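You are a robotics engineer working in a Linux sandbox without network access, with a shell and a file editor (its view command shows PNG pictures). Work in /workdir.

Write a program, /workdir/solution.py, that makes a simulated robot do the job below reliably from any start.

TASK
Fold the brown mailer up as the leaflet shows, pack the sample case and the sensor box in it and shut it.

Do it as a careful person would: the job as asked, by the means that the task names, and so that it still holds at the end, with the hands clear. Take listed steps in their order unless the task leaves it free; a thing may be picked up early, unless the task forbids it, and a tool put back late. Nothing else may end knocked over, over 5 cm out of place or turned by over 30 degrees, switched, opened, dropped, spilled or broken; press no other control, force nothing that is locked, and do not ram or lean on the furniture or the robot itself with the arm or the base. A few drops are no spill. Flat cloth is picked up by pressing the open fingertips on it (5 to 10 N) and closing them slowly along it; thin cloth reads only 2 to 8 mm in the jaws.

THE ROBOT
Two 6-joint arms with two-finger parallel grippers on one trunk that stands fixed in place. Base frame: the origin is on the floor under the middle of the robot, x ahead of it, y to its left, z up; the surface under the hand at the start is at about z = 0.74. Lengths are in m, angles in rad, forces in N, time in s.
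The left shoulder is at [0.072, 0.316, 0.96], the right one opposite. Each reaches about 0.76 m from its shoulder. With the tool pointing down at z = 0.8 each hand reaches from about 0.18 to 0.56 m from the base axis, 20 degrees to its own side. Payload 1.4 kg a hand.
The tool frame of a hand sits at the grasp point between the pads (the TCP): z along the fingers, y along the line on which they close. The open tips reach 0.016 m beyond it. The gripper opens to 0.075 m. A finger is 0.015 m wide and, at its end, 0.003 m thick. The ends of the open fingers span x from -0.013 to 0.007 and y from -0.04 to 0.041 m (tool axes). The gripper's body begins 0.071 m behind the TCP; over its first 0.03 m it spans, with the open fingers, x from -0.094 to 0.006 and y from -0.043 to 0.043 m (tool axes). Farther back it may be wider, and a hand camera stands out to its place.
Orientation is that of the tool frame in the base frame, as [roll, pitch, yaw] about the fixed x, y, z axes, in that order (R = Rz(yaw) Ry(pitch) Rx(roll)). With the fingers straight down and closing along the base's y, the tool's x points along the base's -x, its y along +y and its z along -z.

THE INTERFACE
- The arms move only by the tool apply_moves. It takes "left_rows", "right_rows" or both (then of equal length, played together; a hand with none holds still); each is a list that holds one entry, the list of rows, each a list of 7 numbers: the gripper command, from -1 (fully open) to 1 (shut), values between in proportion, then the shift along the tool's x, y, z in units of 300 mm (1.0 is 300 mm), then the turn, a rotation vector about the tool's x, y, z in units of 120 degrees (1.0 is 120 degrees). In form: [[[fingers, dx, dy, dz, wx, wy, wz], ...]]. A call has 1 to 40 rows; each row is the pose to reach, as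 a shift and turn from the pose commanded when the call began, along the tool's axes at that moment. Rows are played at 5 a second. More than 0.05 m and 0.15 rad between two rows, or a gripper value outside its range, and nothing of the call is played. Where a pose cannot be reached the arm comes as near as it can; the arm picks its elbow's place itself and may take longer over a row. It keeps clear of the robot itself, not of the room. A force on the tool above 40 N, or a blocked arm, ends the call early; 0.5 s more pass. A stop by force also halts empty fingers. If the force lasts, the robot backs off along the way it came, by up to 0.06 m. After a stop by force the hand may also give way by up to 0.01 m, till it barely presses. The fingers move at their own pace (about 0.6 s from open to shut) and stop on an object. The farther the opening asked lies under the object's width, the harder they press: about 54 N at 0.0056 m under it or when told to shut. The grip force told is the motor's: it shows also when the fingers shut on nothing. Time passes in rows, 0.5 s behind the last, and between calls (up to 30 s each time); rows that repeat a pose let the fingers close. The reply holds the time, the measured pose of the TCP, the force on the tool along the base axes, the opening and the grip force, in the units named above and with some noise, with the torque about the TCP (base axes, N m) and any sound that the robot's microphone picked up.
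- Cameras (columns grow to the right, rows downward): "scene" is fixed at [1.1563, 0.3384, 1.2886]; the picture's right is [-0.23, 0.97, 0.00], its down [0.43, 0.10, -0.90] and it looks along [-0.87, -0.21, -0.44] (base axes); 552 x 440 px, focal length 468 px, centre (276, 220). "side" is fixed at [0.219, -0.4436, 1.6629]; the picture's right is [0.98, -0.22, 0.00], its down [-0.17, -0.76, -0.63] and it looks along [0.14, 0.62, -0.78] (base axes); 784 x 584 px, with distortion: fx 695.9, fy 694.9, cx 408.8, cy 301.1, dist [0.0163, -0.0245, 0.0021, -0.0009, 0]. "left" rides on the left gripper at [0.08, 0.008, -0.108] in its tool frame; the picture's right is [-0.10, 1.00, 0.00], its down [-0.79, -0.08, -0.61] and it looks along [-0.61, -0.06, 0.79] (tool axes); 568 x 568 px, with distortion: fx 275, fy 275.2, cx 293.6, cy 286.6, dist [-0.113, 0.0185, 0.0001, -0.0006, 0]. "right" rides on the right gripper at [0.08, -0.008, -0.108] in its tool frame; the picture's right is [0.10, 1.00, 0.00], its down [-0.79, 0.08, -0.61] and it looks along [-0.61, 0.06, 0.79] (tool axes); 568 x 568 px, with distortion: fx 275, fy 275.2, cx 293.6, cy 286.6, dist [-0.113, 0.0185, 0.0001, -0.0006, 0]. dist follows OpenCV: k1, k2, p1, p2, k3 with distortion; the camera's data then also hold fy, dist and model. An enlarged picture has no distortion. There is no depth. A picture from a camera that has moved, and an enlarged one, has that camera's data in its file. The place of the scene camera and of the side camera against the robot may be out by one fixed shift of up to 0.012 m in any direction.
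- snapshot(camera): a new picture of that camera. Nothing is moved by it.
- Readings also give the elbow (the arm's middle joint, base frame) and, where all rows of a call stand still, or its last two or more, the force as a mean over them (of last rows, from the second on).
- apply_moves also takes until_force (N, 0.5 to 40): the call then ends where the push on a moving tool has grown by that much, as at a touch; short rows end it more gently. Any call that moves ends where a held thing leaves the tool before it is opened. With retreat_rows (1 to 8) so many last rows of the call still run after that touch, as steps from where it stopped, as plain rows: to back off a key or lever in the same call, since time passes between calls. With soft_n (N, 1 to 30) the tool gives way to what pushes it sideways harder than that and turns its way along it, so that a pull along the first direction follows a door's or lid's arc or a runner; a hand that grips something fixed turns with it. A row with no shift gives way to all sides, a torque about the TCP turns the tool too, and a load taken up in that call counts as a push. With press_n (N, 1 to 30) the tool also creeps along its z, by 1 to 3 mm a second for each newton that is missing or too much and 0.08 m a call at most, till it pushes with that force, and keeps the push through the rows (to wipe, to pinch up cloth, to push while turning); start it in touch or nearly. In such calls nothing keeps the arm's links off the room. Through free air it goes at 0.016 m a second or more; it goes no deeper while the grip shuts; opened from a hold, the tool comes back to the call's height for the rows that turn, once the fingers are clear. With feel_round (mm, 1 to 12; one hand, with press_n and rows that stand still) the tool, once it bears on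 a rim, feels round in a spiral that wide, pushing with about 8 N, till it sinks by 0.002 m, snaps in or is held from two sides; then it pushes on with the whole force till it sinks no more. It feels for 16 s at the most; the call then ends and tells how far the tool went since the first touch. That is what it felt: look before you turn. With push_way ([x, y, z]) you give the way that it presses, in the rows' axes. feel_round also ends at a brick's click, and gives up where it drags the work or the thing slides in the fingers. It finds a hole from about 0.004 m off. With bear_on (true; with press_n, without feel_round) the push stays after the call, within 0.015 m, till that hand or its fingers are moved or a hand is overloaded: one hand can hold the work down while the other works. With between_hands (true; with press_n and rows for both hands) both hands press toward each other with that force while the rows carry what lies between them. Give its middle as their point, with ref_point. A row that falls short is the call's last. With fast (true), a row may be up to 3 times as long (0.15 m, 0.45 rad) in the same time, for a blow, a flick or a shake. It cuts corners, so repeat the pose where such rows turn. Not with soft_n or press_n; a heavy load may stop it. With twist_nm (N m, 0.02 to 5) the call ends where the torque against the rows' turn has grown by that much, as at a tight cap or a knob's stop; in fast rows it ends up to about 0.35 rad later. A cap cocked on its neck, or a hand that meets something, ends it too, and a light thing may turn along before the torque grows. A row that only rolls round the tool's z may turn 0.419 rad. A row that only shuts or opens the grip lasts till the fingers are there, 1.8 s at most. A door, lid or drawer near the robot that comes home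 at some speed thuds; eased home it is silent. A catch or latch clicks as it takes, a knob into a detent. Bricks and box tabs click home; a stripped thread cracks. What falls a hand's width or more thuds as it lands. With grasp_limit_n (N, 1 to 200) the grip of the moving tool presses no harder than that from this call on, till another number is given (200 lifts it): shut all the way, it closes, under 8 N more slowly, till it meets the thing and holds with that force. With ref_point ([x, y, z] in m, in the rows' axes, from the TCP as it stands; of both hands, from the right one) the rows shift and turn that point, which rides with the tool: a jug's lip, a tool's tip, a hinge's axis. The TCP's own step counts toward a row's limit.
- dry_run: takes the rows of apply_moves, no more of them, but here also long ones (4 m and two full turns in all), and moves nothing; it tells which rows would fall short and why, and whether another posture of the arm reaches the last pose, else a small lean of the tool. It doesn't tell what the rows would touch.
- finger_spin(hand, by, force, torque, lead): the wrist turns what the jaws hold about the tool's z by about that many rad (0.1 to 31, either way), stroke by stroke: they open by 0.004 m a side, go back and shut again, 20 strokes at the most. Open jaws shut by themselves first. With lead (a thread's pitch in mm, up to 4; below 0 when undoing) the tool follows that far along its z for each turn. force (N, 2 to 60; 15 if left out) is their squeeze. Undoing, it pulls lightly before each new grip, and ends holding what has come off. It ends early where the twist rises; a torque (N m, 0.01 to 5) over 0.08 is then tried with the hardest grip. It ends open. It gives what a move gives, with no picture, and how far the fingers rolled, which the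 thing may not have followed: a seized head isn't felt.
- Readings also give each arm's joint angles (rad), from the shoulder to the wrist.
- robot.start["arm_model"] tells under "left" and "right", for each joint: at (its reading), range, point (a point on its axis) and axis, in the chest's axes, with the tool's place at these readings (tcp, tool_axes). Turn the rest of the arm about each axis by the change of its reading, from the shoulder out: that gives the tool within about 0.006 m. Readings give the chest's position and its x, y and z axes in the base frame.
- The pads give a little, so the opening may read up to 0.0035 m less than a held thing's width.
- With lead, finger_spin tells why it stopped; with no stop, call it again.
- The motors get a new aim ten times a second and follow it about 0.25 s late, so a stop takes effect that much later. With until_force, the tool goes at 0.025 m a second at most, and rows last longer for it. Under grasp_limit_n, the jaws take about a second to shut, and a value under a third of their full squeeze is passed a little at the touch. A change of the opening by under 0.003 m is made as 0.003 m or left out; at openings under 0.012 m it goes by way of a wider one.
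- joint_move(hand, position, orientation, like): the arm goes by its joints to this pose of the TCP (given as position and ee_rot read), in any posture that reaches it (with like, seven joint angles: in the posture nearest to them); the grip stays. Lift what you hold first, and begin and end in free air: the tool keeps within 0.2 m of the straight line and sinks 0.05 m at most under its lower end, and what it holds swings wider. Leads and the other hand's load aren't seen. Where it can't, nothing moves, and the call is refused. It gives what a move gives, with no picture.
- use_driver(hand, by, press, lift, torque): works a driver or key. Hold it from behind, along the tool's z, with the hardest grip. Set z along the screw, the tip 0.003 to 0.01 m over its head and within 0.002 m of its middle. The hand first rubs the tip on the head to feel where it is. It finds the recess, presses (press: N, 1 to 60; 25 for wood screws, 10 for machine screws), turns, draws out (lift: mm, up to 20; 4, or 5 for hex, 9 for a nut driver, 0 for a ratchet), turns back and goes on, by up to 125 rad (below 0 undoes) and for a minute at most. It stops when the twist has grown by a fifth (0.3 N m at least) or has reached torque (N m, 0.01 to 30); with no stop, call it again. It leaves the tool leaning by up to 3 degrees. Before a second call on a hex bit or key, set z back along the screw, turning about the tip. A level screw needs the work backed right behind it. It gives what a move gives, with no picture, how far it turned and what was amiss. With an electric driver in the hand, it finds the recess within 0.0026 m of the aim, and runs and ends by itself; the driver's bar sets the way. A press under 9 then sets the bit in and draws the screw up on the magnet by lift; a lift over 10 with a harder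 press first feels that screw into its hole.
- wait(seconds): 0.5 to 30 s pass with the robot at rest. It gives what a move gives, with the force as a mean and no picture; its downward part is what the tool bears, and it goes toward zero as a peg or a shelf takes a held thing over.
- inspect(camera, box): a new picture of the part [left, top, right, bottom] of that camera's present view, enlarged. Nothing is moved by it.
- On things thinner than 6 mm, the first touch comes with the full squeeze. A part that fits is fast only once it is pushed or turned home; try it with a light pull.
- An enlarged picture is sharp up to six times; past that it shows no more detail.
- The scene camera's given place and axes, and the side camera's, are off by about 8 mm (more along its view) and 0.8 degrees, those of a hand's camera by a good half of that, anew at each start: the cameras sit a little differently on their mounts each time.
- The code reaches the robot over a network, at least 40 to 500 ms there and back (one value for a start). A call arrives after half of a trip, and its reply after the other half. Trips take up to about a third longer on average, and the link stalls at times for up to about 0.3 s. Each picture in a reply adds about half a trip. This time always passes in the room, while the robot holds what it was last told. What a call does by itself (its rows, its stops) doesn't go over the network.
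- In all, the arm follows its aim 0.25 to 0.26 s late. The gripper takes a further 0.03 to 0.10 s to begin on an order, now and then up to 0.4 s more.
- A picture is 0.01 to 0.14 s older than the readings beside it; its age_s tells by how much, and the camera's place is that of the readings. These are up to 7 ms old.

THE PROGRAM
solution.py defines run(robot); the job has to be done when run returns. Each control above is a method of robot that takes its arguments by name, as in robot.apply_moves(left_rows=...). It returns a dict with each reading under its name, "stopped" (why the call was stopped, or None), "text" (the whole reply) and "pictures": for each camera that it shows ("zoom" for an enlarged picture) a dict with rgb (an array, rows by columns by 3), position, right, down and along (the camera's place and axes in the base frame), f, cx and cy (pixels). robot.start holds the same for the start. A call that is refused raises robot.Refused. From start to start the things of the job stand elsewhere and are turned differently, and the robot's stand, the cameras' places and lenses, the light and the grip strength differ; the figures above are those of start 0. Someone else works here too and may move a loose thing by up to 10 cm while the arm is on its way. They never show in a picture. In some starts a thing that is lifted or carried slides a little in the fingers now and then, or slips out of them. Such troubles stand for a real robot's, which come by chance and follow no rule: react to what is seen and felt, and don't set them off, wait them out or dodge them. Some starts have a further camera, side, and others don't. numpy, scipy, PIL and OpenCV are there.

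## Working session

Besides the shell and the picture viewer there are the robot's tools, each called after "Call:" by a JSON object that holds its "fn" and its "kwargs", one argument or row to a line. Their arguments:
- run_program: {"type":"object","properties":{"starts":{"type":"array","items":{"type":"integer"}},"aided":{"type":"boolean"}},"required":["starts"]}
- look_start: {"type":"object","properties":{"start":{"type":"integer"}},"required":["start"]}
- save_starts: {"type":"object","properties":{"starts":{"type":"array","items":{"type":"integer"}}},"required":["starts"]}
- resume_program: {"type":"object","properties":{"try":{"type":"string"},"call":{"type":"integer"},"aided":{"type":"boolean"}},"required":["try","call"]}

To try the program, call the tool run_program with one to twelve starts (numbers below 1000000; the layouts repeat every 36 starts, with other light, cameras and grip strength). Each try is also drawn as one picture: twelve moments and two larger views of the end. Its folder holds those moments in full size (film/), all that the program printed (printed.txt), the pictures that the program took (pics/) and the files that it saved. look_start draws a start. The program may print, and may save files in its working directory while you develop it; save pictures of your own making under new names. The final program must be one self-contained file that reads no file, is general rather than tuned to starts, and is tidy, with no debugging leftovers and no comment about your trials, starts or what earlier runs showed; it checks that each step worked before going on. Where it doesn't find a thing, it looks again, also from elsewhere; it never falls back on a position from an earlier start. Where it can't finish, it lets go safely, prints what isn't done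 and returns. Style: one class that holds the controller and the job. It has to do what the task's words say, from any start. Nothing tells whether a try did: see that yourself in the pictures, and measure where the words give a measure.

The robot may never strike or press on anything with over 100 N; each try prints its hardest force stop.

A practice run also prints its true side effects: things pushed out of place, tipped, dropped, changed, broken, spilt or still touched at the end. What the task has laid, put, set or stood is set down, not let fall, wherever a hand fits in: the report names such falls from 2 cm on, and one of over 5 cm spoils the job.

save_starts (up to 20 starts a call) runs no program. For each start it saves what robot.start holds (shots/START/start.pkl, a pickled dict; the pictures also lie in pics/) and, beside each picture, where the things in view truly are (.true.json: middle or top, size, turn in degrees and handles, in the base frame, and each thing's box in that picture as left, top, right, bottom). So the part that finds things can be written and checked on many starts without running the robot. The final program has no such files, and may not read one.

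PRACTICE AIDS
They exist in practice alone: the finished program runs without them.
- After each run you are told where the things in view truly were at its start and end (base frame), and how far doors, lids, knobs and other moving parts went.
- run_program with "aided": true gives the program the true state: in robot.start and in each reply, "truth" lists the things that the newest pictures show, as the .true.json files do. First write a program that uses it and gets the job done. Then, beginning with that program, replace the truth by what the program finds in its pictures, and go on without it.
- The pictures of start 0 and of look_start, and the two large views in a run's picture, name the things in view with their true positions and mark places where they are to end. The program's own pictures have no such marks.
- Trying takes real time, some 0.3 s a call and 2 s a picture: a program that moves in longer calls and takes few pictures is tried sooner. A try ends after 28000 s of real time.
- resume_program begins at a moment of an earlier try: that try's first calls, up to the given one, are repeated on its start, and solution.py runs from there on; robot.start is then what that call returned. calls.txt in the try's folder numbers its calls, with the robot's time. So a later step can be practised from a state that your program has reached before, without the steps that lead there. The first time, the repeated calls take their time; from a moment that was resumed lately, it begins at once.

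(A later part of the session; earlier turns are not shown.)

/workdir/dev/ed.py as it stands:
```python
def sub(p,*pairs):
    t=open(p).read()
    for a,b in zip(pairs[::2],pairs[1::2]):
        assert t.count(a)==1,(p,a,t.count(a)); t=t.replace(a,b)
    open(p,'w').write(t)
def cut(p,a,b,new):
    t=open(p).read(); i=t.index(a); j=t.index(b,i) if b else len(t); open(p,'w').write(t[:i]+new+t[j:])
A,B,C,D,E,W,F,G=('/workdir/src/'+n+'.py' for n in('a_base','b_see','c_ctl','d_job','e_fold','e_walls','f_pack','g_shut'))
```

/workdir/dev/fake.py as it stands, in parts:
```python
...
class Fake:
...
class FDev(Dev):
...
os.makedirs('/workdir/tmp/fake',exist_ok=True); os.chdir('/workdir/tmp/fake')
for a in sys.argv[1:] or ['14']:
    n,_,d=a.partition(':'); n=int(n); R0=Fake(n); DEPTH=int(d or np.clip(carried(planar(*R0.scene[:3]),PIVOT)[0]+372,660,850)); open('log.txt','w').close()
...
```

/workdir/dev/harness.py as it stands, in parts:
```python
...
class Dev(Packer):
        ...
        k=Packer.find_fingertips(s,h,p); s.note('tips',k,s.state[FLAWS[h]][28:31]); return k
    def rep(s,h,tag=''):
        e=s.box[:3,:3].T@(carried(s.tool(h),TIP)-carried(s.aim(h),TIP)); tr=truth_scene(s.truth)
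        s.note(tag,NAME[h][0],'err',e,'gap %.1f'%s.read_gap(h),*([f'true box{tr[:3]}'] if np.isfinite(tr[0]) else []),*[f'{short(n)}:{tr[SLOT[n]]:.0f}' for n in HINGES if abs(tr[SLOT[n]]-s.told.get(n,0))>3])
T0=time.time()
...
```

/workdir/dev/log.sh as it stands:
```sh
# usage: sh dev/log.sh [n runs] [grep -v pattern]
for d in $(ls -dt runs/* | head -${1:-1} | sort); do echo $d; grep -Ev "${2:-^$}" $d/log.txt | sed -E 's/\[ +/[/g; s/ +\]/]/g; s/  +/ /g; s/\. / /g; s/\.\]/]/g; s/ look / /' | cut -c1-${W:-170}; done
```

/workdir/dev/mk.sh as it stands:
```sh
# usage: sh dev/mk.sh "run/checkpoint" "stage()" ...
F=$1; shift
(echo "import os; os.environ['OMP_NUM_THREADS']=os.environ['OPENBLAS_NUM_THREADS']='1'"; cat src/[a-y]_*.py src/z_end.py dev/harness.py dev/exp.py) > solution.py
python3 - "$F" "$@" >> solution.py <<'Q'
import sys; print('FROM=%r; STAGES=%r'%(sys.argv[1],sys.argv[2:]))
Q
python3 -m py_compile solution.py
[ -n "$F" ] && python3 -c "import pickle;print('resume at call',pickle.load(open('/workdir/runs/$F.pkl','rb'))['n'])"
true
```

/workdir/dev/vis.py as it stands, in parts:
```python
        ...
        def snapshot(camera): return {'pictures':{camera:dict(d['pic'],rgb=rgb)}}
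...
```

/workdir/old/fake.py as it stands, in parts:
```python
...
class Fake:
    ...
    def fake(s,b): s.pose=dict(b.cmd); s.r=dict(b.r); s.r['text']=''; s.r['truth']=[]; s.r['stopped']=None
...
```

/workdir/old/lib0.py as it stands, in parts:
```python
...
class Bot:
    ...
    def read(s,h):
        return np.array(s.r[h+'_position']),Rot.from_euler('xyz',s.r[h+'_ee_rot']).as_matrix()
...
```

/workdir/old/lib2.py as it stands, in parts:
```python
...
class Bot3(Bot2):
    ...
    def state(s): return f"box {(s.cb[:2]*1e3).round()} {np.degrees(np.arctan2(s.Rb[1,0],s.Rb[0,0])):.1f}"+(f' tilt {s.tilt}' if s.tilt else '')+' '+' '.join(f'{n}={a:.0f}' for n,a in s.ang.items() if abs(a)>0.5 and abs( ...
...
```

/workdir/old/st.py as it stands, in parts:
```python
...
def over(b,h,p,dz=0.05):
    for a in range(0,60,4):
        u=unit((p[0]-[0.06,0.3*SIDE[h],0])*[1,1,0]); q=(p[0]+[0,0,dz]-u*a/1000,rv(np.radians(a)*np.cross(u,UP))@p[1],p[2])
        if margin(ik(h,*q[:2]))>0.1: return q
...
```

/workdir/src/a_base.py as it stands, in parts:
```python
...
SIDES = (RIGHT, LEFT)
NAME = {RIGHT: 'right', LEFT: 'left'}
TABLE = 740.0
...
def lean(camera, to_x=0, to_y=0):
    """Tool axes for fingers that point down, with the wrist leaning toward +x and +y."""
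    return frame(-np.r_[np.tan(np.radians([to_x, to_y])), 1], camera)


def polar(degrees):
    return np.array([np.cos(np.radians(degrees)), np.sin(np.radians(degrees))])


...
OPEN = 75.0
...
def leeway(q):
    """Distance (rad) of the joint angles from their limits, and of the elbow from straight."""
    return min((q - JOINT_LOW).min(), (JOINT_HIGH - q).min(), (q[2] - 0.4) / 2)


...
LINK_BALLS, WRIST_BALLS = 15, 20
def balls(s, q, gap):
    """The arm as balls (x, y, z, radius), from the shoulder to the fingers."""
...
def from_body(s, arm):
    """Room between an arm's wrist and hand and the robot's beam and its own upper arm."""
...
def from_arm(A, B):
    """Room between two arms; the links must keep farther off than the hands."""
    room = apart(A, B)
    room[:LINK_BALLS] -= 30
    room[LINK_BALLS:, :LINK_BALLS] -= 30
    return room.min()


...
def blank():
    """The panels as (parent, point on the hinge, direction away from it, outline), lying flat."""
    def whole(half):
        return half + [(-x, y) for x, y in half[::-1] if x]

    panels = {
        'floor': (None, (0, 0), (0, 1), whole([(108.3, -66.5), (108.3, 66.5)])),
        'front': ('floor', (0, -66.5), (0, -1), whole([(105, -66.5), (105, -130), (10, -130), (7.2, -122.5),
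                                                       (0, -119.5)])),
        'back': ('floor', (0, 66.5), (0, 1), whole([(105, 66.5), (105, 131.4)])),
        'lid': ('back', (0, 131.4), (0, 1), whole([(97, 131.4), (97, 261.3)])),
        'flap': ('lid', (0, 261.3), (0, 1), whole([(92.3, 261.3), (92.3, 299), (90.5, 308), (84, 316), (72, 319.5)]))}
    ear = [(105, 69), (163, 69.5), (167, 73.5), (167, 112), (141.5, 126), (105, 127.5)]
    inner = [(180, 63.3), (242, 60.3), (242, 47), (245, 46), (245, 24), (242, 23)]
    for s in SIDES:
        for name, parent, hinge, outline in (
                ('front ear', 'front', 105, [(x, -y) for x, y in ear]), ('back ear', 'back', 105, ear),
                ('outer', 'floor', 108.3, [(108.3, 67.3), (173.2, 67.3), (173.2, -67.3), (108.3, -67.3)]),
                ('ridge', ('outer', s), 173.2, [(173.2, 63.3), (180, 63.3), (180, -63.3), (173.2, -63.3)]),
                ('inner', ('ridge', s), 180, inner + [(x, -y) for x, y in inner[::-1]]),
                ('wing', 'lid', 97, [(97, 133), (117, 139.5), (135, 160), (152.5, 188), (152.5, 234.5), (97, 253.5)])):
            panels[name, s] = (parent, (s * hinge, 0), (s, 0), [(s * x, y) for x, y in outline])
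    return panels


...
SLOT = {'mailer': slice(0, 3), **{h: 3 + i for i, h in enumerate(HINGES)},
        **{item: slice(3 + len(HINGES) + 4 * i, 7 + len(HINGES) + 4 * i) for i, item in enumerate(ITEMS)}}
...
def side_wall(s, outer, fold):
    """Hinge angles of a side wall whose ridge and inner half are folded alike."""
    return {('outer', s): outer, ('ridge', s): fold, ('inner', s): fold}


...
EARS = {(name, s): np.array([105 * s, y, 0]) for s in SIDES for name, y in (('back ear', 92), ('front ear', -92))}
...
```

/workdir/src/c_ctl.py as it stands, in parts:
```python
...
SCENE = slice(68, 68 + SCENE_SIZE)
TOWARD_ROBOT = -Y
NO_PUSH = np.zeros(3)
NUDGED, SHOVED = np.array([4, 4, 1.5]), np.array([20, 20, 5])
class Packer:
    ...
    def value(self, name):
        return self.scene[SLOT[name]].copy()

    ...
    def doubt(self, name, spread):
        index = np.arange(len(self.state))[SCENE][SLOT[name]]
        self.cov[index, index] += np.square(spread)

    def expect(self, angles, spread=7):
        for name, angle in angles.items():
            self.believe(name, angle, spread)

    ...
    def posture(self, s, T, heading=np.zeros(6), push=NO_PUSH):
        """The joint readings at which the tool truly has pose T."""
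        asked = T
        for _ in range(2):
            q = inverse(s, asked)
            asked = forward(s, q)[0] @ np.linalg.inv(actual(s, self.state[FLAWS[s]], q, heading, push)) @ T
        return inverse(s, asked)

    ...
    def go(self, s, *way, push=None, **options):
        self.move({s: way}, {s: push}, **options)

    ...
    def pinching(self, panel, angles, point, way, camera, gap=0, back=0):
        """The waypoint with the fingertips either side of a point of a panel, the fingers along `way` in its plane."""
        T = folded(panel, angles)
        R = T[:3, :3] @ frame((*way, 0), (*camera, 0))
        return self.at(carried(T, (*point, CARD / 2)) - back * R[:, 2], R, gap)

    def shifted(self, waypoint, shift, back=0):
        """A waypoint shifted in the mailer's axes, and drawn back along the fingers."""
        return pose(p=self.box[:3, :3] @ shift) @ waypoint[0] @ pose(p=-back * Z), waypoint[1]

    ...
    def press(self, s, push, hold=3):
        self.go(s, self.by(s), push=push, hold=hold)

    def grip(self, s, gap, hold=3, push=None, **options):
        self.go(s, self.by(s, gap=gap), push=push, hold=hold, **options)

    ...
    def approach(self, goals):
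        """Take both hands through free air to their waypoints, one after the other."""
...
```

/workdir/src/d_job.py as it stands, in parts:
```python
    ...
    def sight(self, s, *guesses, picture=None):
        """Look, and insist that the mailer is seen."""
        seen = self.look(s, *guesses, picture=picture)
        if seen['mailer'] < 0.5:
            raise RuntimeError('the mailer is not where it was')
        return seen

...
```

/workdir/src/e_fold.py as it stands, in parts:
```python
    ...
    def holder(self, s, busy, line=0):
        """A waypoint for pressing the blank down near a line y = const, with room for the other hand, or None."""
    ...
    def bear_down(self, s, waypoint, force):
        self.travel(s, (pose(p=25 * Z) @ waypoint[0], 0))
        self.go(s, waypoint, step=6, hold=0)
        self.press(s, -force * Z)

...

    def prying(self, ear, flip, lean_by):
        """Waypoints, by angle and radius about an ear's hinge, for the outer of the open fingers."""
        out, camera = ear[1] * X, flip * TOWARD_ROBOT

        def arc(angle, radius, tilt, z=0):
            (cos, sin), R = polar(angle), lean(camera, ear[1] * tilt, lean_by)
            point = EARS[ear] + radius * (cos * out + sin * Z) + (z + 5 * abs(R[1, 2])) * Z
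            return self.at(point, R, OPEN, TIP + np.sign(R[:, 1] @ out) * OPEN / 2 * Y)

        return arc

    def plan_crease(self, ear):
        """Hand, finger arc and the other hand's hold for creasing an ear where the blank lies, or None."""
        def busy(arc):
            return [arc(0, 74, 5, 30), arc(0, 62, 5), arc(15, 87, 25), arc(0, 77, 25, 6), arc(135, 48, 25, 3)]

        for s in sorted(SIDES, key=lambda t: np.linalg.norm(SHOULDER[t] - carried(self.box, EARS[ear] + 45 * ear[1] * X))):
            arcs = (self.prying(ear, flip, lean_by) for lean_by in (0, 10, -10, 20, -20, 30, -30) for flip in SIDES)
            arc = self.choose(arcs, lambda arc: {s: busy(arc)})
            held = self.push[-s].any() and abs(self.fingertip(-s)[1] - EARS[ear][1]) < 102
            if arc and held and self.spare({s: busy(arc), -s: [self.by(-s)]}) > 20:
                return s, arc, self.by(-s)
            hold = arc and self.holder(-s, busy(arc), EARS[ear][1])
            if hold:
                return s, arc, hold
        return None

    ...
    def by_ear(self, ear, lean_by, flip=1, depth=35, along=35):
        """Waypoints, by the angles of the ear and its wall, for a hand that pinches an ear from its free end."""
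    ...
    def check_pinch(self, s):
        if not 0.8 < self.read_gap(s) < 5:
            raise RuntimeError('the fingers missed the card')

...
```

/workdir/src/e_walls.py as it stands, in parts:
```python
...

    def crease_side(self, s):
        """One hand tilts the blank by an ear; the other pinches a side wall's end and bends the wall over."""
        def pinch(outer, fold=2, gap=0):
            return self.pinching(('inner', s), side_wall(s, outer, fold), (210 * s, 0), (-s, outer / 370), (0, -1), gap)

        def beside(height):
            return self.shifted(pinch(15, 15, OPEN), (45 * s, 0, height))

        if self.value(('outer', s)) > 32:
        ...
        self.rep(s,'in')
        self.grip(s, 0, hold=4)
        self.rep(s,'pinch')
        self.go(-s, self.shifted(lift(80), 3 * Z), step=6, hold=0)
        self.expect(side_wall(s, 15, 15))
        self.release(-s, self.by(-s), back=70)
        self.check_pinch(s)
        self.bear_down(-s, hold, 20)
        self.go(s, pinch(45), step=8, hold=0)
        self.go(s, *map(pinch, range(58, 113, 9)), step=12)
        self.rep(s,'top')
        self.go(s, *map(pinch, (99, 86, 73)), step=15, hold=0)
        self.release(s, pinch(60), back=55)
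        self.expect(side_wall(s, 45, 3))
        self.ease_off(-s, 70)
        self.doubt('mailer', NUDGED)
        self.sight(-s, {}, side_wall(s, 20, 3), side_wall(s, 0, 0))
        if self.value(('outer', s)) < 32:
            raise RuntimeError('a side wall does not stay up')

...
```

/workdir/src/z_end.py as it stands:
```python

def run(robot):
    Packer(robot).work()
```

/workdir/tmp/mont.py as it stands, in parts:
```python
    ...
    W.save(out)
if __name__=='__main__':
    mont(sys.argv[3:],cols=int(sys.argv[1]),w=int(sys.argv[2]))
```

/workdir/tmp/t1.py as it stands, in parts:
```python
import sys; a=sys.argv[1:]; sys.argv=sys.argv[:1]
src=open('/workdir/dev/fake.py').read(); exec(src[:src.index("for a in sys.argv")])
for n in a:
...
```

```bash
cd /workdir; cat > tmp/t3.py <<'E'
import sys; sys.argv=sys.argv[:1]
src=open('/workdir/dev/fake.py').read(); exec(src[:src.index("for a in sys.argv")])
R0=Fake(14); b=FDev(R0); b.tell=False; s=1
def parts(h,T,gap):
    q=b.posture(h,T); arm=balls(h,q,gap); outer=arm[LINK_BALLS:]
    d = np.c_[outer[:, 0] - 160, abs(outer[:, 1]) - 450, abs(outer[:, 2] + TABLE - 835) - 42]
    beam=(np.linalg.norm(np.maximum(d, 0), axis=1) + np.minimum(d.max(1), 0) - outer[:, 3]).min()
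    return np.array([300*leeway(q),beam,from_body(h,arm)]),arm
if __name__=='__main__':
  for X0 in (330,360,390,410):
    b.state[SCENE][:3]=X0,0,-90
    pinch=lambda outer,fold=2,gap=0:b.pinching(('inner', s), side_wall(s, outer, fold), (210 * s, 0), (-s, outer / 370), (0, -1), gap)
    other=[parts(s,*w)[1] for w in (pinch(15,15,OPEN),b.shifted(pinch(15, 15, OPEN), (45 * s, 0, 60)))]
    for ear in('front ear','back ear'):
        res=[]
        for flip in SIDES:
          for l in range(-40,41,10):
            for ang in (80,100):
              lift=b.by_ear((ear,s),l,flip); P=[parts(-s,*w) for w in (lift(ang),lift(80,0,56,35),b.shifted(lift(ang),28*Z))]
              m=np.r_[np.min([p[0] for p in P],0),min(from_arm(p[1],o) for p in P for o in other)]; res.append((round(m.min()),flip,l,ang,m.round().astype(int).tolist()))
        print(X0,ear,*sorted(res,reverse=True)[:3])
E
python3 tmp/t3.py
```

```text
330 front ear (21, 1, 0, 100, [34, 22, 22, 21]) (8, 1, 0, 80, [34, 23, 23, 8]) (7, 1, -10, 100, [80, 7, 7, 38])
330 back ear (6, 1, -40, 100, [79, 76, 76, 6]) (6, 1, -40, 80, [68, 76, 76, 6]) (-24, 1, 0, 100, [-24, 118, 118, 71])
360 front ear (11, -1, 10, 80, [15, 11, 11, 51]) (7, 1, -10, 80, [66, 7, 7, 34]) (6, 1, -10, 100, [66, 6, 6, 38])
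360 back ear (6, 1, -40, 100, [53, 106, 106, 6]) (6, 1, -40, 80, [35, 106, 106, 6]) (-24, 1, 0, 100, [-24, 130, 130, 78])
390 front ear (25, -1, 0, 80, [31, 25, 25, 42]) (13, 1, -10, 100, [39, 13, 13, 35]) (12, 1, -10, 80, [39, 12, 12, 32])
390 back ear (4, 1, -40, 100, [4, 137, 137, 6]) (-24, 1, 0, 100, [-24, 140, 140, 84]) (-24, 1, 0, 80, [-24, 139, 139, 80])
410 front ear (24, -1, -10, 80, [35, 24, 24, 33]) (21, -1, -10, 100, [21, 24, 24, 33]) (20, -1, 0, 80, [20, 45, 45, 48])
410 back ear (-24, 1, 0, 100, [-24, 147, 147, 90]) (-24, 1, 0, 80, [-24, 146, 146, 84]) (-24, 1, -10, 100, [-24, 144, 144, 74])
```

```bash
cd /workdir; grep -n "pry(\|def flap" old/st_old.py old/e*.py | cut -c1-260; grep -l "pried" runs/0[0-4]*/printed.txt runs/0[0-4]*/log.txt 2>/dev/null | tr '\n' ' '
```

```text
old/st_old.py:24:def pry(b,s,O,u,x,r,A=35,f=6,t=5):
old/st_old.py:36:        P=pry(b,1,[55,-66.5,0],[0,-1,0],[1,0,0],63.5,f=f,t=t); b.cam('right')
old/st_old.py:48:    P=pry(b,s,[105*s,92,0],[s,0,0],NAT,62); sweep(b,s,P,62,48,135); b.see()
old/st_old.py:67:    P=pry(b,s,[105*s,92*t,0],[s,0,0],NAT,62); sweep(b,s,P,62,48,135)
old/st_old.py:92:        P=pry(b,1,[80,-66.5,0],[0,-1,0],[1,0,0],63.5,f=f,t=t,A=A); b.cam('right')
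old/st_old.py:103:def pe(b,s,t,y=100,**k): pry(b,s,[105*s,y*t,0],[s,0,0],NAT,62,**k)
runs/017_start9/log.txt runs/018_start14/log.txt runs/020_start14/log.txt runs/021_start14/log.txt runs/023_start14/log.txt runs/024_start14/log.txt runs/029_start14/log.txt runs/032_start14/log.txt runs/035_start14/log.txt 
```

```bash
cd /workdir; python3 - <<'E'
exec(open('dev/ed.py').read())
sub(E,'''    def prying(self, ear, flip, lean_by):
        """Waypoints, by angle and radius about an ear's hinge, for the outer of the open fingers."""
        out, camera = ear[1] * X, flip * TOWARD_ROBOT

        def arc(angle, radius, tilt, z=0):
            (cos, sin), R = polar(angle), lean(camera, ear[1] * tilt, lean_by)
            point = EARS[ear] + radius''','''    def prying(self, hinge, flip=1, lean_by=0):
        """Waypoints, by angle and radius about a point on a lengthwise hinge, for the outer of the open fingers."""
        out = np.sign(hinge[0]) * X

        def arc(angle, radius, tilt, z=0):
            (cos, sin), R = polar(angle), lean(flip * TOWARD_ROBOT, out[0] * tilt, lean_by)
            point = hinge + radius''',"self.prying(ear, flip, lean_by)","self.prying(EARS[ear], flip, lean_by)")
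cut(W,"    def crease_side(","        self.go(s, pinch(45), step=8",'''    def crease_side(self, s, force=8):
        """While one hand holds the blank down, lift a side wall's end by its edge, pinch it and bend the wall over."""
        def pinch(outer, fold=2, gap=0):
            return self.pinching(('inner', s), side_wall(s, outer, fold), (210 * s, 0), (-s, outer / 370), (0, -1), gap)

        if self.value(('outer', s)) > 32:
            return
        arc = self.prying(np.array([177 * s, 0, 0]))
        hold = self.holder(-s, [arc(0, 77, 5, 30), pinch(45), pinch(112)])
        if hold is None:
            raise RuntimeError('a side wall is out of reach')
        self.approach({s: arc(0, 77, 5, 60), -s: self.shifted(hold, 25 * Z)})
        self.bear_down(-s, hold, 28)
        self.doubt('mailer', NUDGED)
        self.sight(s)
        self.go(s, arc(0, 77, 5, 12), step=15, hold=0)
        self.go(s, arc(0, 74, 5, -1), arc(0, 65, 5, -1), step=3, hold=0)
        self.press(s, -force * s * X - 2 * Z)
        self.peek(s,'edge')
        self.go(s, *[arc(a, 65, 5) for a in (12, 24, 35)], push=-force * (0.95 * s * X + 0.3 * Z), step=8)
        self.peek(s,'pried')
        self.go(s, *[arc(a, 62, 5) for a in (45, 55)], push=-2 * s * X, step=8)
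        self.peek(s,'pried')
        self.go(s, arc(40, 90, 10), push=NO_PUSH)
        self.expect(side_wall(s, 0, 9), 4)
        self.go(s, self.shifted(pinch(15, 15, OPEN), (40 * s, 0, 0)))
        self.sight(s)
        self.go(s, self.shifted(pinch(15, 15, OPEN), (30 * s, 0, -7)), self.shifted(pinch(15, 15, OPEN), -7 * Z), pinch(15, 15, OPEN), step=8)
        self.peek(s,'in')
        self.grip(s, 0, hold=4)
        self.peek(s,'pinch')
        self.check_pinch(s)
''')
sub(W,"self.rep(s,'top')\n        self.go(s, *map(pinch, (99","self.peek(s,'top')\n        self.go(s, *map(pinch, (99")
sub('dev/harness.py',"    def rep(s,h,tag=''):","""    def peek(s,h,tag=''):
        s.robot.snapshot(camera=NAME[h]); s.rep(h,tag)
    def rep(s,h,tag=''):""","""if abs(tr[SLOT[n]]-s.told.get(n,0))>3])""","""if abs(tr[SLOT[n]]-s.told.get(n,0))>3])""")
E
sh dev/mk.sh "068_start34/crease_ears" "crease_sides()"
```

```text
resume at call 128
```

Call:
{"fn": "resume_program", "kwargs": {
  "try": "068_start34",
  "call": 128,
  "aided": true
}}

```text
start 34: the program ran to its end; ended at 339 s after 21 calls; force stops 0; side effects: mailer left side is still touched; picture: runs/069_start34/film.png
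truly, at the start (base frame, m): brown mailer middle [0.372, 0.141, 0.741], turned -177.0 degrees; sample case middle [0.402, 0.397, 0.749], turned -155.0 degrees; brown mailer inside top [0.372, 0.137, 0.743], turned -177.0 degrees; sensor box middle [0.594, -0.283, 0.75], turned 33.0 degrees; brown mailer front wall middle [0.366, 0.24, 0.741], turned to 0.0 degrees (shut 90.0, open 0.0); brown mailer right front ear middle [0.231, 0.231, 0.741], turned to -0.0 degrees (shut 90.0, open 0.0); brown mailer right outer wall middle [0.231, 0.133, 0.741], turned to -0.0 degrees (shut 90.0, open 0.0); brown mailer right wall top middle [0.195, 0.131, 0.741], turned to -0.0 degrees (shut 90.0, open 0.0); brown mailer left front ear middle [0.501, 0.246, 0.741], turned to -0.0 degrees (shut 90.0, open 0.0); brown mailer back wall middle [0.377, 0.042, 0.741], turned to -0.0 degrees (shut 90.0, open 0.0); brown mailer left outer wall middle [0.513, 0.149, 0.741], turned to 0.0 degrees (shut 90.0, open 0.0); brown mailer right inner wall middle [0.16, 0.129, 0.741], turned to -0.0 degrees (shut 90.0, open 0.0); brown mailer right back ear middle [0.243, 0.036, 0.741], turned to 0.0 degrees (shut 90.0, open 0.0); brown mailer left wall top middle [0.548, 0.151, 0.741], turned to 0.0 degrees (shut 90.0, open 0.0); brown mailer left back ear middle [0.512, 0.051, 0.741], turned to 0.0 degrees (shut 90.0, open 0.0); brown mailer left inner wall middle [0.584, 0.153, 0.741], turned to 0.0 degrees (shut 90.0, open 0.0)
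truly, at the end (base frame, m): brown mailer middle [0.378, 0.002, 0.742], turned -90.0 degrees; sample case middle [0.402, 0.397, 0.749], turned -155.0 degrees; brown mailer inside top [0.382, 0.002, 0.743], turned -90.0 degrees; sensor box middle [0.455, -0.374, 0.75], turned 31.0 degrees; brown mailer left outer wall middle [0.378, 0.143, 0.741], turned to -0.0 degrees (shut 90.0, open 0.0); brown mailer left wall top middle [0.378, 0.179, 0.741], turned to 0.3 degrees (shut 90.0, open 0.0); brown mailer right inner wall middle [0.378, -0.21, 0.742], turned to 0.1 degrees (shut 90.0, open 0.0); brown mailer right wall top middle [0.378, -0.175, 0.742], turned to -0.2 degrees (shut 90.0, open 0.0); brown mailer left inner wall middle [0.378, 0.214, 0.742], turned to -0.0 degrees (shut 90.0, open 0.0); brown mailer right outer wall middle [0.378, -0.139, 0.742], turned to 0.0 degrees (shut 90.0, open 0.0); brown mailer left front ear middle [0.28, 0.118, 0.769], turned to 67.6 degrees (shut 90.0, open 0.0); brown mailer left back ear middle [0.476, 0.119, 0.769], turned to 65.6 degrees (shut 90.0, open 0.0); brown mailer right front ear middle [0.28, -0.115, 0.769], turned to 67.7 degrees (shut 90.0, open 0.0); brown mailer right back ear middle [0.476, -0.115, 0.769], turned to 66.1 degrees (shut 90.0, open 0.0); brown mailer front wall middle [0.279, 0.002, 0.742], turned to 0.0 degrees (shut 90.0, open 0.0); brown mailer back wall middle [0.477, 0.002, 0.742], turned to 0.0 degrees (shut 90.0, open 0.0)
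truly, parts that move: brown mailer front wall turns from 90 (shut) to 0 (open) degrees: 0 at the start, 0 to 0.2 on the way, 0 at the end; brown mailer right front ear turns from 90 (shut) to 0 (open) degrees: -0 at the start, -0 to 133.6 on the way, 67.7 at the end; brown mailer right outer wall turns from 90 (shut) to 0 (open) degrees: -0 at the start, -0 to 9.4 on the way, 0 at the end; brown mailer right wall top turns from 90 (shut) to 0 (open) degrees: -0 at the start, -0.2 to 13.6 on the way, -0.2 at the end; brown mailer left front ear turns from 90 (shut) to 0 (open) degrees: -0 at the start, -0 to 133.5 on the way, 67.6 at the end; brown mailer back wall turns from 90 (shut) to 0 (open) degrees: -0 at the start, -0.2 to 0.1 on the way, 0 at the end; brown mailer left outer wall turns from 90 (shut) to 0 (open) degrees: 0 at the start, 0 to 0.4 on the way, -0 at the end; brown mailer right inner wall turns from 90 (shut) to 0 (open) degrees: -0 at the start, -0 to 13.3 on the way, 0.1 at the end
rease_sides
    self.crease_side(s)
    ~~~~~~~~~~~~~~~~^^^
  File "solution.py", line 1473, in crease_side
    self.check_pinch(s)
    ~~~~~~~~~~~~~~~~^^^
  File "solution.py", line 1318, in check_pinch
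    raise RuntimeError('the fingers missed the card')
RuntimeError: the fingers missed the card
```

```bash
cd /workdir; sh dev/log.sh 1
```

```text
runs/069_start34
128 == crease_sides()
134 r 0.84 d[1.2 -1.8 -0.2] box[382.4 -0.2 -90.3] e[4.4 -2.2 -0.3]
138 edge r err [1.8 -1.5 1.7] gap 75.0 true box[378 2 -90]
140 pried r err [4.2 -2.2 -3.1] gap 75.0 true box[378 2 -90] rr:12 ri:12
142 pried r err [14.7 -1.4 -0.4] gap 75.0 true box[378 2 -90] ro:9 rr:14 ri:13
145 r 0.88 d[0.2 1 -0.2] box[382 -0.2 -90.2] e[4 -2.2 -0.2]
147 in r err [1.4 -1.3 -1.3] gap 74.8 true box[378 2 -90]
149 pinch r err [0.7 -1.8 -0.5] gap 0.0 true box[378 2 -90]
149 Traceback (most recent call last):
 File "solution.py", line 1734, in run
 b.note('==',st); eval('b.'+st); b.save(''.join(c for c in st if c.isalnum() or c in '-_'))
 ~~~~^^^^^^^^^
 File "<string>", line 1, in <module>
 File "solution.py", line 1633, in crease_sides
 self.crease_side(s)
 ~~~~~~~~~~~~~~~~^^^
 File "solution.py", line 1473, in crease_side
 self.check_pinch(s)
 ~~~~~~~~~~~~~~~~^^^
 File "solution.py", line 1318, in check_pinch
 raise RuntimeError('the fingers missed the card')
RuntimeError: the fingers missed the card
```

```bash
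cd /workdir; python3 - <<'E'
exec(open('dev/ed.py').read())
cut(W,"        self.go(s, *[arc(a, 62, 5) for a in (45, 55)]","        self.peek(s,'in')",'''        self.go(s, arc(35, 65, 18), arc(35, 64, 30), push=-0.6 * force * s * X, hold=0, turn=4)
        self.peek(s,'tilted')
        self.go(s, arc(30, 60, 45), pinch(15, 15, OPEN), push=NO_PUSH, step=6, turn=4)
''')
E
sh dev/mk.sh "068_start34/crease_ears" "crease_sides()" "crease_walls()" "stand_walls()" "roll_right()" "roll_left()"
```

```text
resume at call 128
```

Call:
{"fn": "resume_program", "kwargs": {
  "try": "068_start34",
  "call": 128,
  "aided": true
}}

```text
start 34: the program ran to its end; ended at 335 s after 18 calls; force stops 0; side effects: mailer left side is still touched; picture: runs/070_start34/film.png
truly, at the start (base frame, m): brown mailer middle [0.372, 0.141, 0.741], turned -177.0 degrees; sample case middle [0.402, 0.397, 0.749], turned -155.0 degrees; brown mailer inside top [0.372, 0.137, 0.743], turned -177.0 degrees; sensor box middle [0.594, -0.283, 0.75], turned 33.0 degrees; brown mailer front wall middle [0.366, 0.24, 0.741], turned to 0.0 degrees (shut 90.0, open 0.0); brown mailer right front ear middle [0.231, 0.231, 0.741], turned to -0.0 degrees (shut 90.0, open 0.0); brown mailer right outer wall middle [0.231, 0.133, 0.741], turned to -0.0 degrees (shut 90.0, open 0.0); brown mailer right wall top middle [0.195, 0.131, 0.741], turned to -0.0 degrees (shut 90.0, open 0.0); brown mailer left front ear middle [0.501, 0.246, 0.741], turned to -0.0 degrees (shut 90.0, open 0.0); brown mailer back wall middle [0.377, 0.042, 0.741], turned to -0.0 degrees (shut 90.0, open 0.0); brown mailer left outer wall middle [0.513, 0.149, 0.741], turned to 0.0 degrees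 (shut 90.0, open 0.0); brown mailer right inner wall middle [0.16, 0.129, 0.741], turned to -0.0 degrees (shut 90.0, open 0.0); brown mailer right back ear middle [0.243, 0.036, 0.741], turned to 0.0 degrees (shut 90.0, open 0.0); brown mailer left wall top middle [0.548, 0.151, 0.741], turned to 0.0 degrees (shut 90.0, open 0.0); brown mailer left back ear middle [0.512, 0.051, 0.741], turned to 0.0 degrees (shut 90.0, open 0.0); brown mailer left inner wall middle [0.584, 0.153, 0.741], turned to 0.0 degrees (shut 90.0, open 0.0)
truly, at the end (base frame, m): brown mailer middle [0.378, 0.002, 0.742], turned -90.0 degrees; sample case middle [0.402, 0.397, 0.749], turned -155.0 degrees; brown mailer inside top [0.382, 0.002, 0.743], turned -90.0 degrees; sensor box middle [0.455, -0.374, 0.75], turned 31.0 degrees; brown mailer left outer wall middle [0.378, 0.143, 0.741], turned to -0.0 degrees (shut 90.0, open 0.0); brown mailer left wall top middle [0.378, 0.179, 0.741], turned to 0.3 degrees (shut 90.0, open 0.0); brown mailer right inner wall middle [0.378, -0.21, 0.742], turned to 0.0 degrees (shut 90.0, open 0.0); brown mailer right wall top middle [0.378, -0.175, 0.742], turned to -0.2 degrees (shut 90.0, open 0.0); brown mailer left inner wall middle [0.378, 0.214, 0.742], turned to -0.0 degrees (shut 90.0, open 0.0); brown mailer right outer wall middle [0.378, -0.139, 0.742], turned to 0.1 degrees (shut 90.0, open 0.0); brown mailer left front ear middle [0.28, 0.118, 0.769], turned to 67.6 degrees (shut 90.0, open 0.0); brown mailer left back ear middle [0.476, 0.119, 0.769], turned to 65.7 degrees (shut 90.0, open 0.0); brown mailer right front ear middle [0.28, -0.115, 0.769], turned to 67.7 degrees (shut 90.0, open 0.0); brown mailer right back ear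 middle [0.476, -0.115, 0.769], turned to 66.1 degrees (shut 90.0, open 0.0); brown mailer front wall middle [0.279, 0.002, 0.742], turned to 0.0 degrees (shut 90.0, open 0.0); brown mailer back wall middle [0.477, 0.002, 0.742], turned to 0.0 degrees (shut 90.0, open 0.0)
truly, parts that move: brown mailer front wall turns from 90 (shut) to 0 (open) degrees: 0 at the start, 0 to 0 on the way, 0 at the end; brown mailer right front ear turns from 90 (shut) to 0 (open) degrees: -0 at the start, -0 to 67.8 on the way, 67.7 at the end; brown mailer right outer wall turns from 90 (shut) to 0 (open) degrees: -0 at the start, -0 to 5.3 on the way, 0.1 at the end; brown mailer right wall top turns from 90 (shut) to 0 (open) degrees: -0 at the start, -0.2 to 12 on the way, -0.2 at the end; brown mailer left front ear turns from 90 (shut) to 0 (open) degrees: -0 at the start, -0 to 67.6 on the way, 67.6 at the end; brown mailer back wall turns from 90 (shut) to 0 (open) degrees: -0 at the start, -0 to -0 on the way, 0 at the end; brown mailer left outer wall turns from 90 (shut) to 0 (open) degrees: 0 at the start, 0 to 0.4 on the way, -0 at the end; brown mailer right inner wall turns from 90 (shut) to 0 (open) degrees: -0 at the start, -0 to 11.8 on the way, 0 at the end
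rease_sides
    self.crease_side(s)
    ~~~~~~~~~~~~~~~~^^^
  File "solution.py", line 1469, in crease_side
    self.check_pinch(s)
    ~~~~~~~~~~~~~~~~^^^
  File "solution.py", line 1318, in check_pinch
    raise RuntimeError('the fingers missed the card')
RuntimeError: the fingers missed the card
```

```bash
cd /workdir; sh dev/log.sh 1 "^ "
```

```text
runs/070_start34
128 == crease_sides()
134 r 0.78 d[1.5 -1.6 -0.1] box[382.1 0 -90.3] e[4.1 -2 -0.3]
138 edge r err [-0.7 -2.3 1.6] gap 75.0 true box[378 2 -90]
140 pried r err [4.3 -2.4 -2.8] gap 75.0 true box[378 2 -90] rr:12 ri:12
142 tilted r err [5.7 -1 -3.3] gap 75.0 true box[378 2 -90] ro:5 rr:9 ri:9
144 in r err [1.1 -3.4 -2.7] gap 74.8 true box[378 2 -90]
146 pinch r err [1.2 -2.3 -3] gap 0.0 true box[378 2 -90]
146 Traceback (most recent call last):
RuntimeError: the fingers missed the card
```

```bash
cd /workdir; python3 - <<'E'
exec(open('dev/ed.py').read())
cut(W,"        self.go(s, arc(35, 65, 18)","        self.peek(s,'pinch')",'''        self.go(s, arc(38, 66, 25), arc(42, 68, 47), push=-0.6 * force * s * X, hold=0, turn=4)
        self.peek(s,'tilted')
        self.go(s, arc(38, 44, 47), push=-2 * s * X, step=5, hold=0)
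        self.peek(s,'in')
        self.go(s, *[self.shifted(pinch(15, 15, gap), gap / 7 * (Z - s * X)) for gap in (60, 45, 30, 15, 0)], push=NO_PUSH, hold=4)
''')
E
sh dev/mk.sh "068_start34/crease_ears" "crease_sides()" "crease_walls()" "stand_walls()" "roll_right()" "roll_left()"
```

```text
resume at call 128
```

Call:
{"fn": "resume_program", "kwargs": {
  "try": "068_start34",
  "call": 128,
  "aided": true
}}

```text
start 34: the program ran to its end; ended at 335 s after 18 calls; force stops 0; side effects: mailer left side is still touched; picture: runs/071_start34/film.png
truly, at the start (base frame, m): brown mailer middle [0.372, 0.141, 0.741], turned -177.0 degrees; sample case middle [0.402, 0.397, 0.749], turned -155.0 degrees; brown mailer inside top [0.372, 0.137, 0.743], turned -177.0 degrees; sensor box middle [0.594, -0.283, 0.75], turned 33.0 degrees; brown mailer front wall middle [0.366, 0.24, 0.741], turned to 0.0 degrees (shut 90.0, open 0.0); brown mailer right front ear middle [0.231, 0.231, 0.741], turned to -0.0 degrees (shut 90.0, open 0.0); brown mailer right outer wall middle [0.231, 0.133, 0.741], turned to -0.0 degrees (shut 90.0, open 0.0); brown mailer right wall top middle [0.195, 0.131, 0.741], turned to -0.0 degrees (shut 90.0, open 0.0); brown mailer left front ear middle [0.501, 0.246, 0.741], turned to -0.0 degrees (shut 90.0, open 0.0); brown mailer back wall middle [0.377, 0.042, 0.741], turned to -0.0 degrees (shut 90.0, open 0.0); brown mailer left outer wall middle [0.513, 0.149, 0.741], turned to 0.0 degrees (shut 90.0, open 0.0); brown mailer right inner wall middle [0.16, 0.129, 0.741], turned to -0.0 degrees (shut 90.0, open 0.0); brown mailer right back ear middle [0.243, 0.036, 0.741], turned to 0.0 degrees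 (shut 90.0, open 0.0); brown mailer left wall top middle [0.548, 0.151, 0.741], turned to 0.0 degrees (shut 90.0, open 0.0); brown mailer left back ear middle [0.512, 0.051, 0.741], turned to 0.0 degrees (shut 90.0, open 0.0); brown mailer left inner wall middle [0.584, 0.153, 0.741], turned to 0.0 degrees (shut 90.0, open 0.0)
truly, at the end (base frame, m): brown mailer middle [0.378, 0.002, 0.742], turned -90.0 degrees; sample case middle [0.402, 0.397, 0.749], turned -155.0 degrees; brown mailer inside top [0.382, 0.002, 0.743], turned -90.0 degrees; sensor box middle [0.455, -0.374, 0.75], turned 31.0 degrees; brown mailer left outer wall middle [0.378, 0.143, 0.741], turned to -0.0 degrees (shut 90.0, open 0.0); brown mailer left wall top middle [0.378, 0.179, 0.741], turned to 0.3 degrees (shut 90.0, open 0.0); brown mailer right inner wall middle [0.378, -0.21, 0.742], turned to -0.2 degrees (shut 90.0, open 0.0); brown mailer right wall top middle [0.378, -0.175, 0.742], turned to -0.2 degrees (shut 90.0, open 0.0); brown mailer left inner wall middle [0.378, 0.214, 0.742], turned to -0.0 degrees (shut 90.0, open 0.0); brown mailer right outer wall middle [0.378, -0.139, 0.742], turned to 0.5 degrees (shut 90.0, open 0.0); brown mailer left front ear middle [0.28, 0.118, 0.769], turned to 67.6 degrees (shut 90.0, open 0.0); brown mailer left back ear middle [0.476, 0.119, 0.769], turned to 65.7 degrees (shut 90.0, open 0.0); brown mailer right back ear middle [0.476, -0.115, 0.769], turned to 66.2 degrees (shut 90.0, open 0.0); brown mailer right front ear middle [0.28, -0.115, 0.769], turned to 67.8 degrees (shut 90.0, open 0.0); brown mailer front wall middle [0.279, 0.002, 0.742], turned to 0.0 degrees (shut 90.0, open 0.0); brown mailer back wall middle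 [0.477, 0.002, 0.742], turned to 0.0 degrees (shut 90.0, open 0.0)
truly, parts that move: brown mailer front wall turns from 90 (shut) to 0 (open) degrees: 0 at the start, 0 to 0 on the way, 0 at the end; brown mailer right front ear turns from 90 (shut) to 0 (open) degrees: -0 at the start, -0 to 67.8 on the way, 67.8 at the end; brown mailer right outer wall turns from 90 (shut) to 0 (open) degrees: -0 at the start, -0 to 7.8 on the way, 0.5 at the end; brown mailer right wall top turns from 90 (shut) to 0 (open) degrees: -0 at the start, -0.2 to 12.7 on the way, -0.2 at the end; brown mailer left front ear turns from 90 (shut) to 0 (open) degrees: -0 at the start, -0 to 67.6 on the way, 67.6 at the end; brown mailer back wall turns from 90 (shut) to 0 (open) degrees: -0 at the start, -0 to -0 on the way, 0 at the end; brown mailer left outer wall turns from 90 (shut) to 0 (open) degrees: 0 at the start, 0 to 0.4 on the way, -0 at the end; brown mailer right inner wall turns from 90 (shut) to 0 (open) degrees: -0 at the start, -0.2 to 12.6 on the way, -0.2 at the end
rease_sides
    self.crease_side(s)
    ~~~~~~~~~~~~~~~~^^^
  File "solution.py", line 1469, in crease_side
    self.check_pinch(s)
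    ~~~~~~~~~~~~~~~~^^^
  File "solution.py", line 1318, in check_pinch
    raise RuntimeError('the fingers missed the card')
RuntimeError: the fingers missed the card
```

```bash
cd /workdir; sh dev/log.sh 1 "^ "
```

```text
runs/071_start34
128 == crease_sides()
134 r 0.75 d[1.8 -1.9 -0.1] box[382.1 0.3 -90.2] e[4.1 -1.7 -0.2]
138 edge r err [3 -0.7 1.7] gap 75.0 true box[378 2 -90]
140 pried r err [3.9 -1.4 -2.3] gap 75.0 true box[378 2 -90] rr:13 ri:13
142 tilted r err [5.6 -1.3 -4.5] gap 75.0 true box[378 2 -90] ro:8 rr:10 ri:10
144 in r err [-6.5 -6.3 -0] gap 74.8 true box[378 2 -90]
146 pinch r err [-0.8 0.2 -0.6] gap 0.0 true box[378 2 -90]
146 Traceback (most recent call last):
RuntimeError: the fingers missed the card
```

```bash
cd /workdir; python3 - <<'E'
exec(open('dev/ed.py').read())
cut(W,"        self.go(s, arc(38, 66, 25)","        self.peek(s,'pinch')",'''        self.go(s, arc(44, 65, 10), arc(53, 65, 18), push=-force * (0.8 * s * X + 0.4 * Z), hold=0, step=6, turn=4)
        self.peek(s,'tilted')
        self.go(s, arc(53, 42, 28), step=5, hold=0, turn=4)
        self.peek(s,'in')
        self.go(s, *[self.shifted(pinch(15, 15, gap), gap / 3.5 * (Z - s * X)) for gap in (60, 45, 30, 15, 0)], push=NO_PUSH, hold=4)
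''')
E
sh dev/mk.sh "068_start34/crease_ears" "crease_sides()" "crease_walls()" "stand_walls()" "roll_right()" "roll_left()"
```

```text
resume at call 128
```

Call:
{"fn": "resume_program", "kwargs": {
  "try": "068_start34",
  "call": 128,
  "aided": true
}}

```text
start 34: the program ran to its end; ended at 335 s after 18 calls; force stops 0; side effects: mailer left side is still touched; picture: runs/072_start34/film.png
truly, at the start (base frame, m): brown mailer middle [0.372, 0.141, 0.741], turned -177.0 degrees; sample case middle [0.402, 0.397, 0.749], turned -155.0 degrees; brown mailer inside top [0.372, 0.137, 0.743], turned -177.0 degrees; sensor box middle [0.594, -0.283, 0.75], turned 33.0 degrees; brown mailer front wall middle [0.366, 0.24, 0.741], turned to 0.0 degrees (shut 90.0, open 0.0); brown mailer right front ear middle [0.231, 0.231, 0.741], turned to -0.0 degrees (shut 90.0, open 0.0); brown mailer right outer wall middle [0.231, 0.133, 0.741], turned to -0.0 degrees (shut 90.0, open 0.0); brown mailer right wall top middle [0.195, 0.131, 0.741], turned to -0.0 degrees (shut 90.0, open 0.0); brown mailer left front ear middle [0.501, 0.246, 0.741], turned to -0.0 degrees (shut 90.0, open 0.0); brown mailer back wall middle [0.377, 0.042, 0.741], turned to -0.0 degrees (shut 90.0, open 0.0); brown mailer left outer wall middle [0.513, 0.149, 0.741], turned to 0.0 degrees (shut 90.0, open 0.0); brown mailer right inner wall middle [0.16, 0.129, 0.741], turned to -0.0 degrees (shut 90.0, open 0.0); brown mailer right back ear middle [0.243, 0.036, 0.741], turned to 0.0 degrees (shut 90.0, open 0.0); brown mailer left wall top middle [0.548, 0.151, 0.741], turned to 0.0 degrees (shut 90.0, open 0.0); brown mailer left back ear middle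 [0.512, 0.051, 0.741], turned to 0.0 degrees (shut 90.0, open 0.0); brown mailer left inner wall middle [0.584, 0.153, 0.741], turned to 0.0 degrees (shut 90.0, open 0.0)
truly, at the end (base frame, m): brown mailer middle [0.379, 0.004, 0.742], turned -90.0 degrees; sample case middle [0.402, 0.397, 0.749], turned -155.0 degrees; brown mailer inside top [0.383, 0.004, 0.743], turned -90.0 degrees; sensor box middle [0.455, -0.374, 0.75], turned 31.0 degrees; brown mailer left outer wall middle [0.378, 0.145, 0.741], turned to -0.0 degrees (shut 90.0, open 0.0); brown mailer left wall top middle [0.378, 0.181, 0.741], turned to 0.4 degrees (shut 90.0, open 0.0); brown mailer right inner wall middle [0.38, -0.208, 0.747], turned to -0.4 degrees (shut 90.0, open 0.0); brown mailer right wall top middle [0.38, -0.173, 0.742], turned to 8.3 degrees (shut 90.0, open 0.0); brown mailer left inner wall middle [0.378, 0.216, 0.742], turned to 0.0 degrees (shut 90.0, open 0.0); brown mailer right outer wall middle [0.38, -0.137, 0.742], turned to -0.1 degrees (shut 90.0, open 0.0); brown mailer left front ear middle [0.281, 0.12, 0.769], turned to 67.5 degrees (shut 90.0, open 0.0); brown mailer left back ear middle [0.476, 0.122, 0.769], turned to 65.6 degrees (shut 90.0, open 0.0); brown mailer right front ear middle [0.282, -0.113, 0.769], turned to 67.7 degrees (shut 90.0, open 0.0); brown mailer right back ear middle [0.477, -0.113, 0.769], turned to 66.1 degrees (shut 90.0, open 0.0); brown mailer front wall middle [0.28, 0.004, 0.742], turned to 0.0 degrees (shut 90.0, open 0.0); brown mailer back wall middle [0.478, 0.005, 0.742], turned to 0.0 degrees (shut 90.0, open 0.0)
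truly, parts that move: brown mailer front wall turns from 90 (shut) to 0 (open) degrees: 0 at the start, 0 to 0 on the way, 0 at the end; brown mailer right front ear turns from 90 (shut) to 0 (open) degrees: -0 at the start, -0 to 67.8 on the way, 67.7 at the end; brown mailer right outer wall turns from 90 (shut) to 0 (open) degrees: -0 at the start, -0.1 to 5.2 on the way, -0.1 at the end; brown mailer right wall top turns from 90 (shut) to 0 (open) degrees: -0 at the start, -0 to 16.8 on the way, 8.3 at the end; brown mailer left front ear turns from 90 (shut) to 0 (open) degrees: -0 at the start, -0 to 67.6 on the way, 67.5 at the end; brown mailer back wall turns from 90 (shut) to 0 (open) degrees: -0 at the start, -0 to -0 on the way, 0 at the end; brown mailer left outer wall turns from 90 (shut) to 0 (open) degrees: 0 at the start, 0 to 0.4 on the way, -0 at the end; brown mailer right inner wall turns from 90 (shut) to 0 (open) degrees: -0 at the start, -0.4 to 14.9 on the way, -0.4 at the end
rease_sides
    self.crease_side(s)
    ~~~~~~~~~~~~~~~~^^^
  File "solution.py", line 1469, in crease_side
    self.check_pinch(s)
    ~~~~~~~~~~~~~~~~^^^
  File "solution.py", line 1318, in check_pinch
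    raise RuntimeError('the fingers missed the card')
RuntimeError: the fingers missed the card
```

```bash
cd /workdir; sh dev/log.sh 1 "^ "
```

```text
runs/072_start34
128 == crease_sides()
134 r 0.77 d[1.5 -1.8 -0.2] box[382.2 0.1 -90.2] e[4.2 -1.9 -0.2]
138 edge r err [-0.4 -2.7 1.8] gap 75.0 true box[378 2 -90]
140 pried r err [4.8 -3 -3.6] gap 75.0 true box[378 2 -90] rr:12 ri:12
142 tilted r err [12.6 -1.9 -7.2] gap 75.0 true box[378 2 -90] ro:5 rr:17 ri:15
144 in r err [30.8 -1.7 -12.6] gap 75.0 true box[378 2 -90] rr:15 ri:6
146 pinch r err [4.6 -1.4 -2.4] gap 0.0 true box[379 4 -90] rr:8
146 Traceback (most recent call last):
RuntimeError: the fingers missed the card
```

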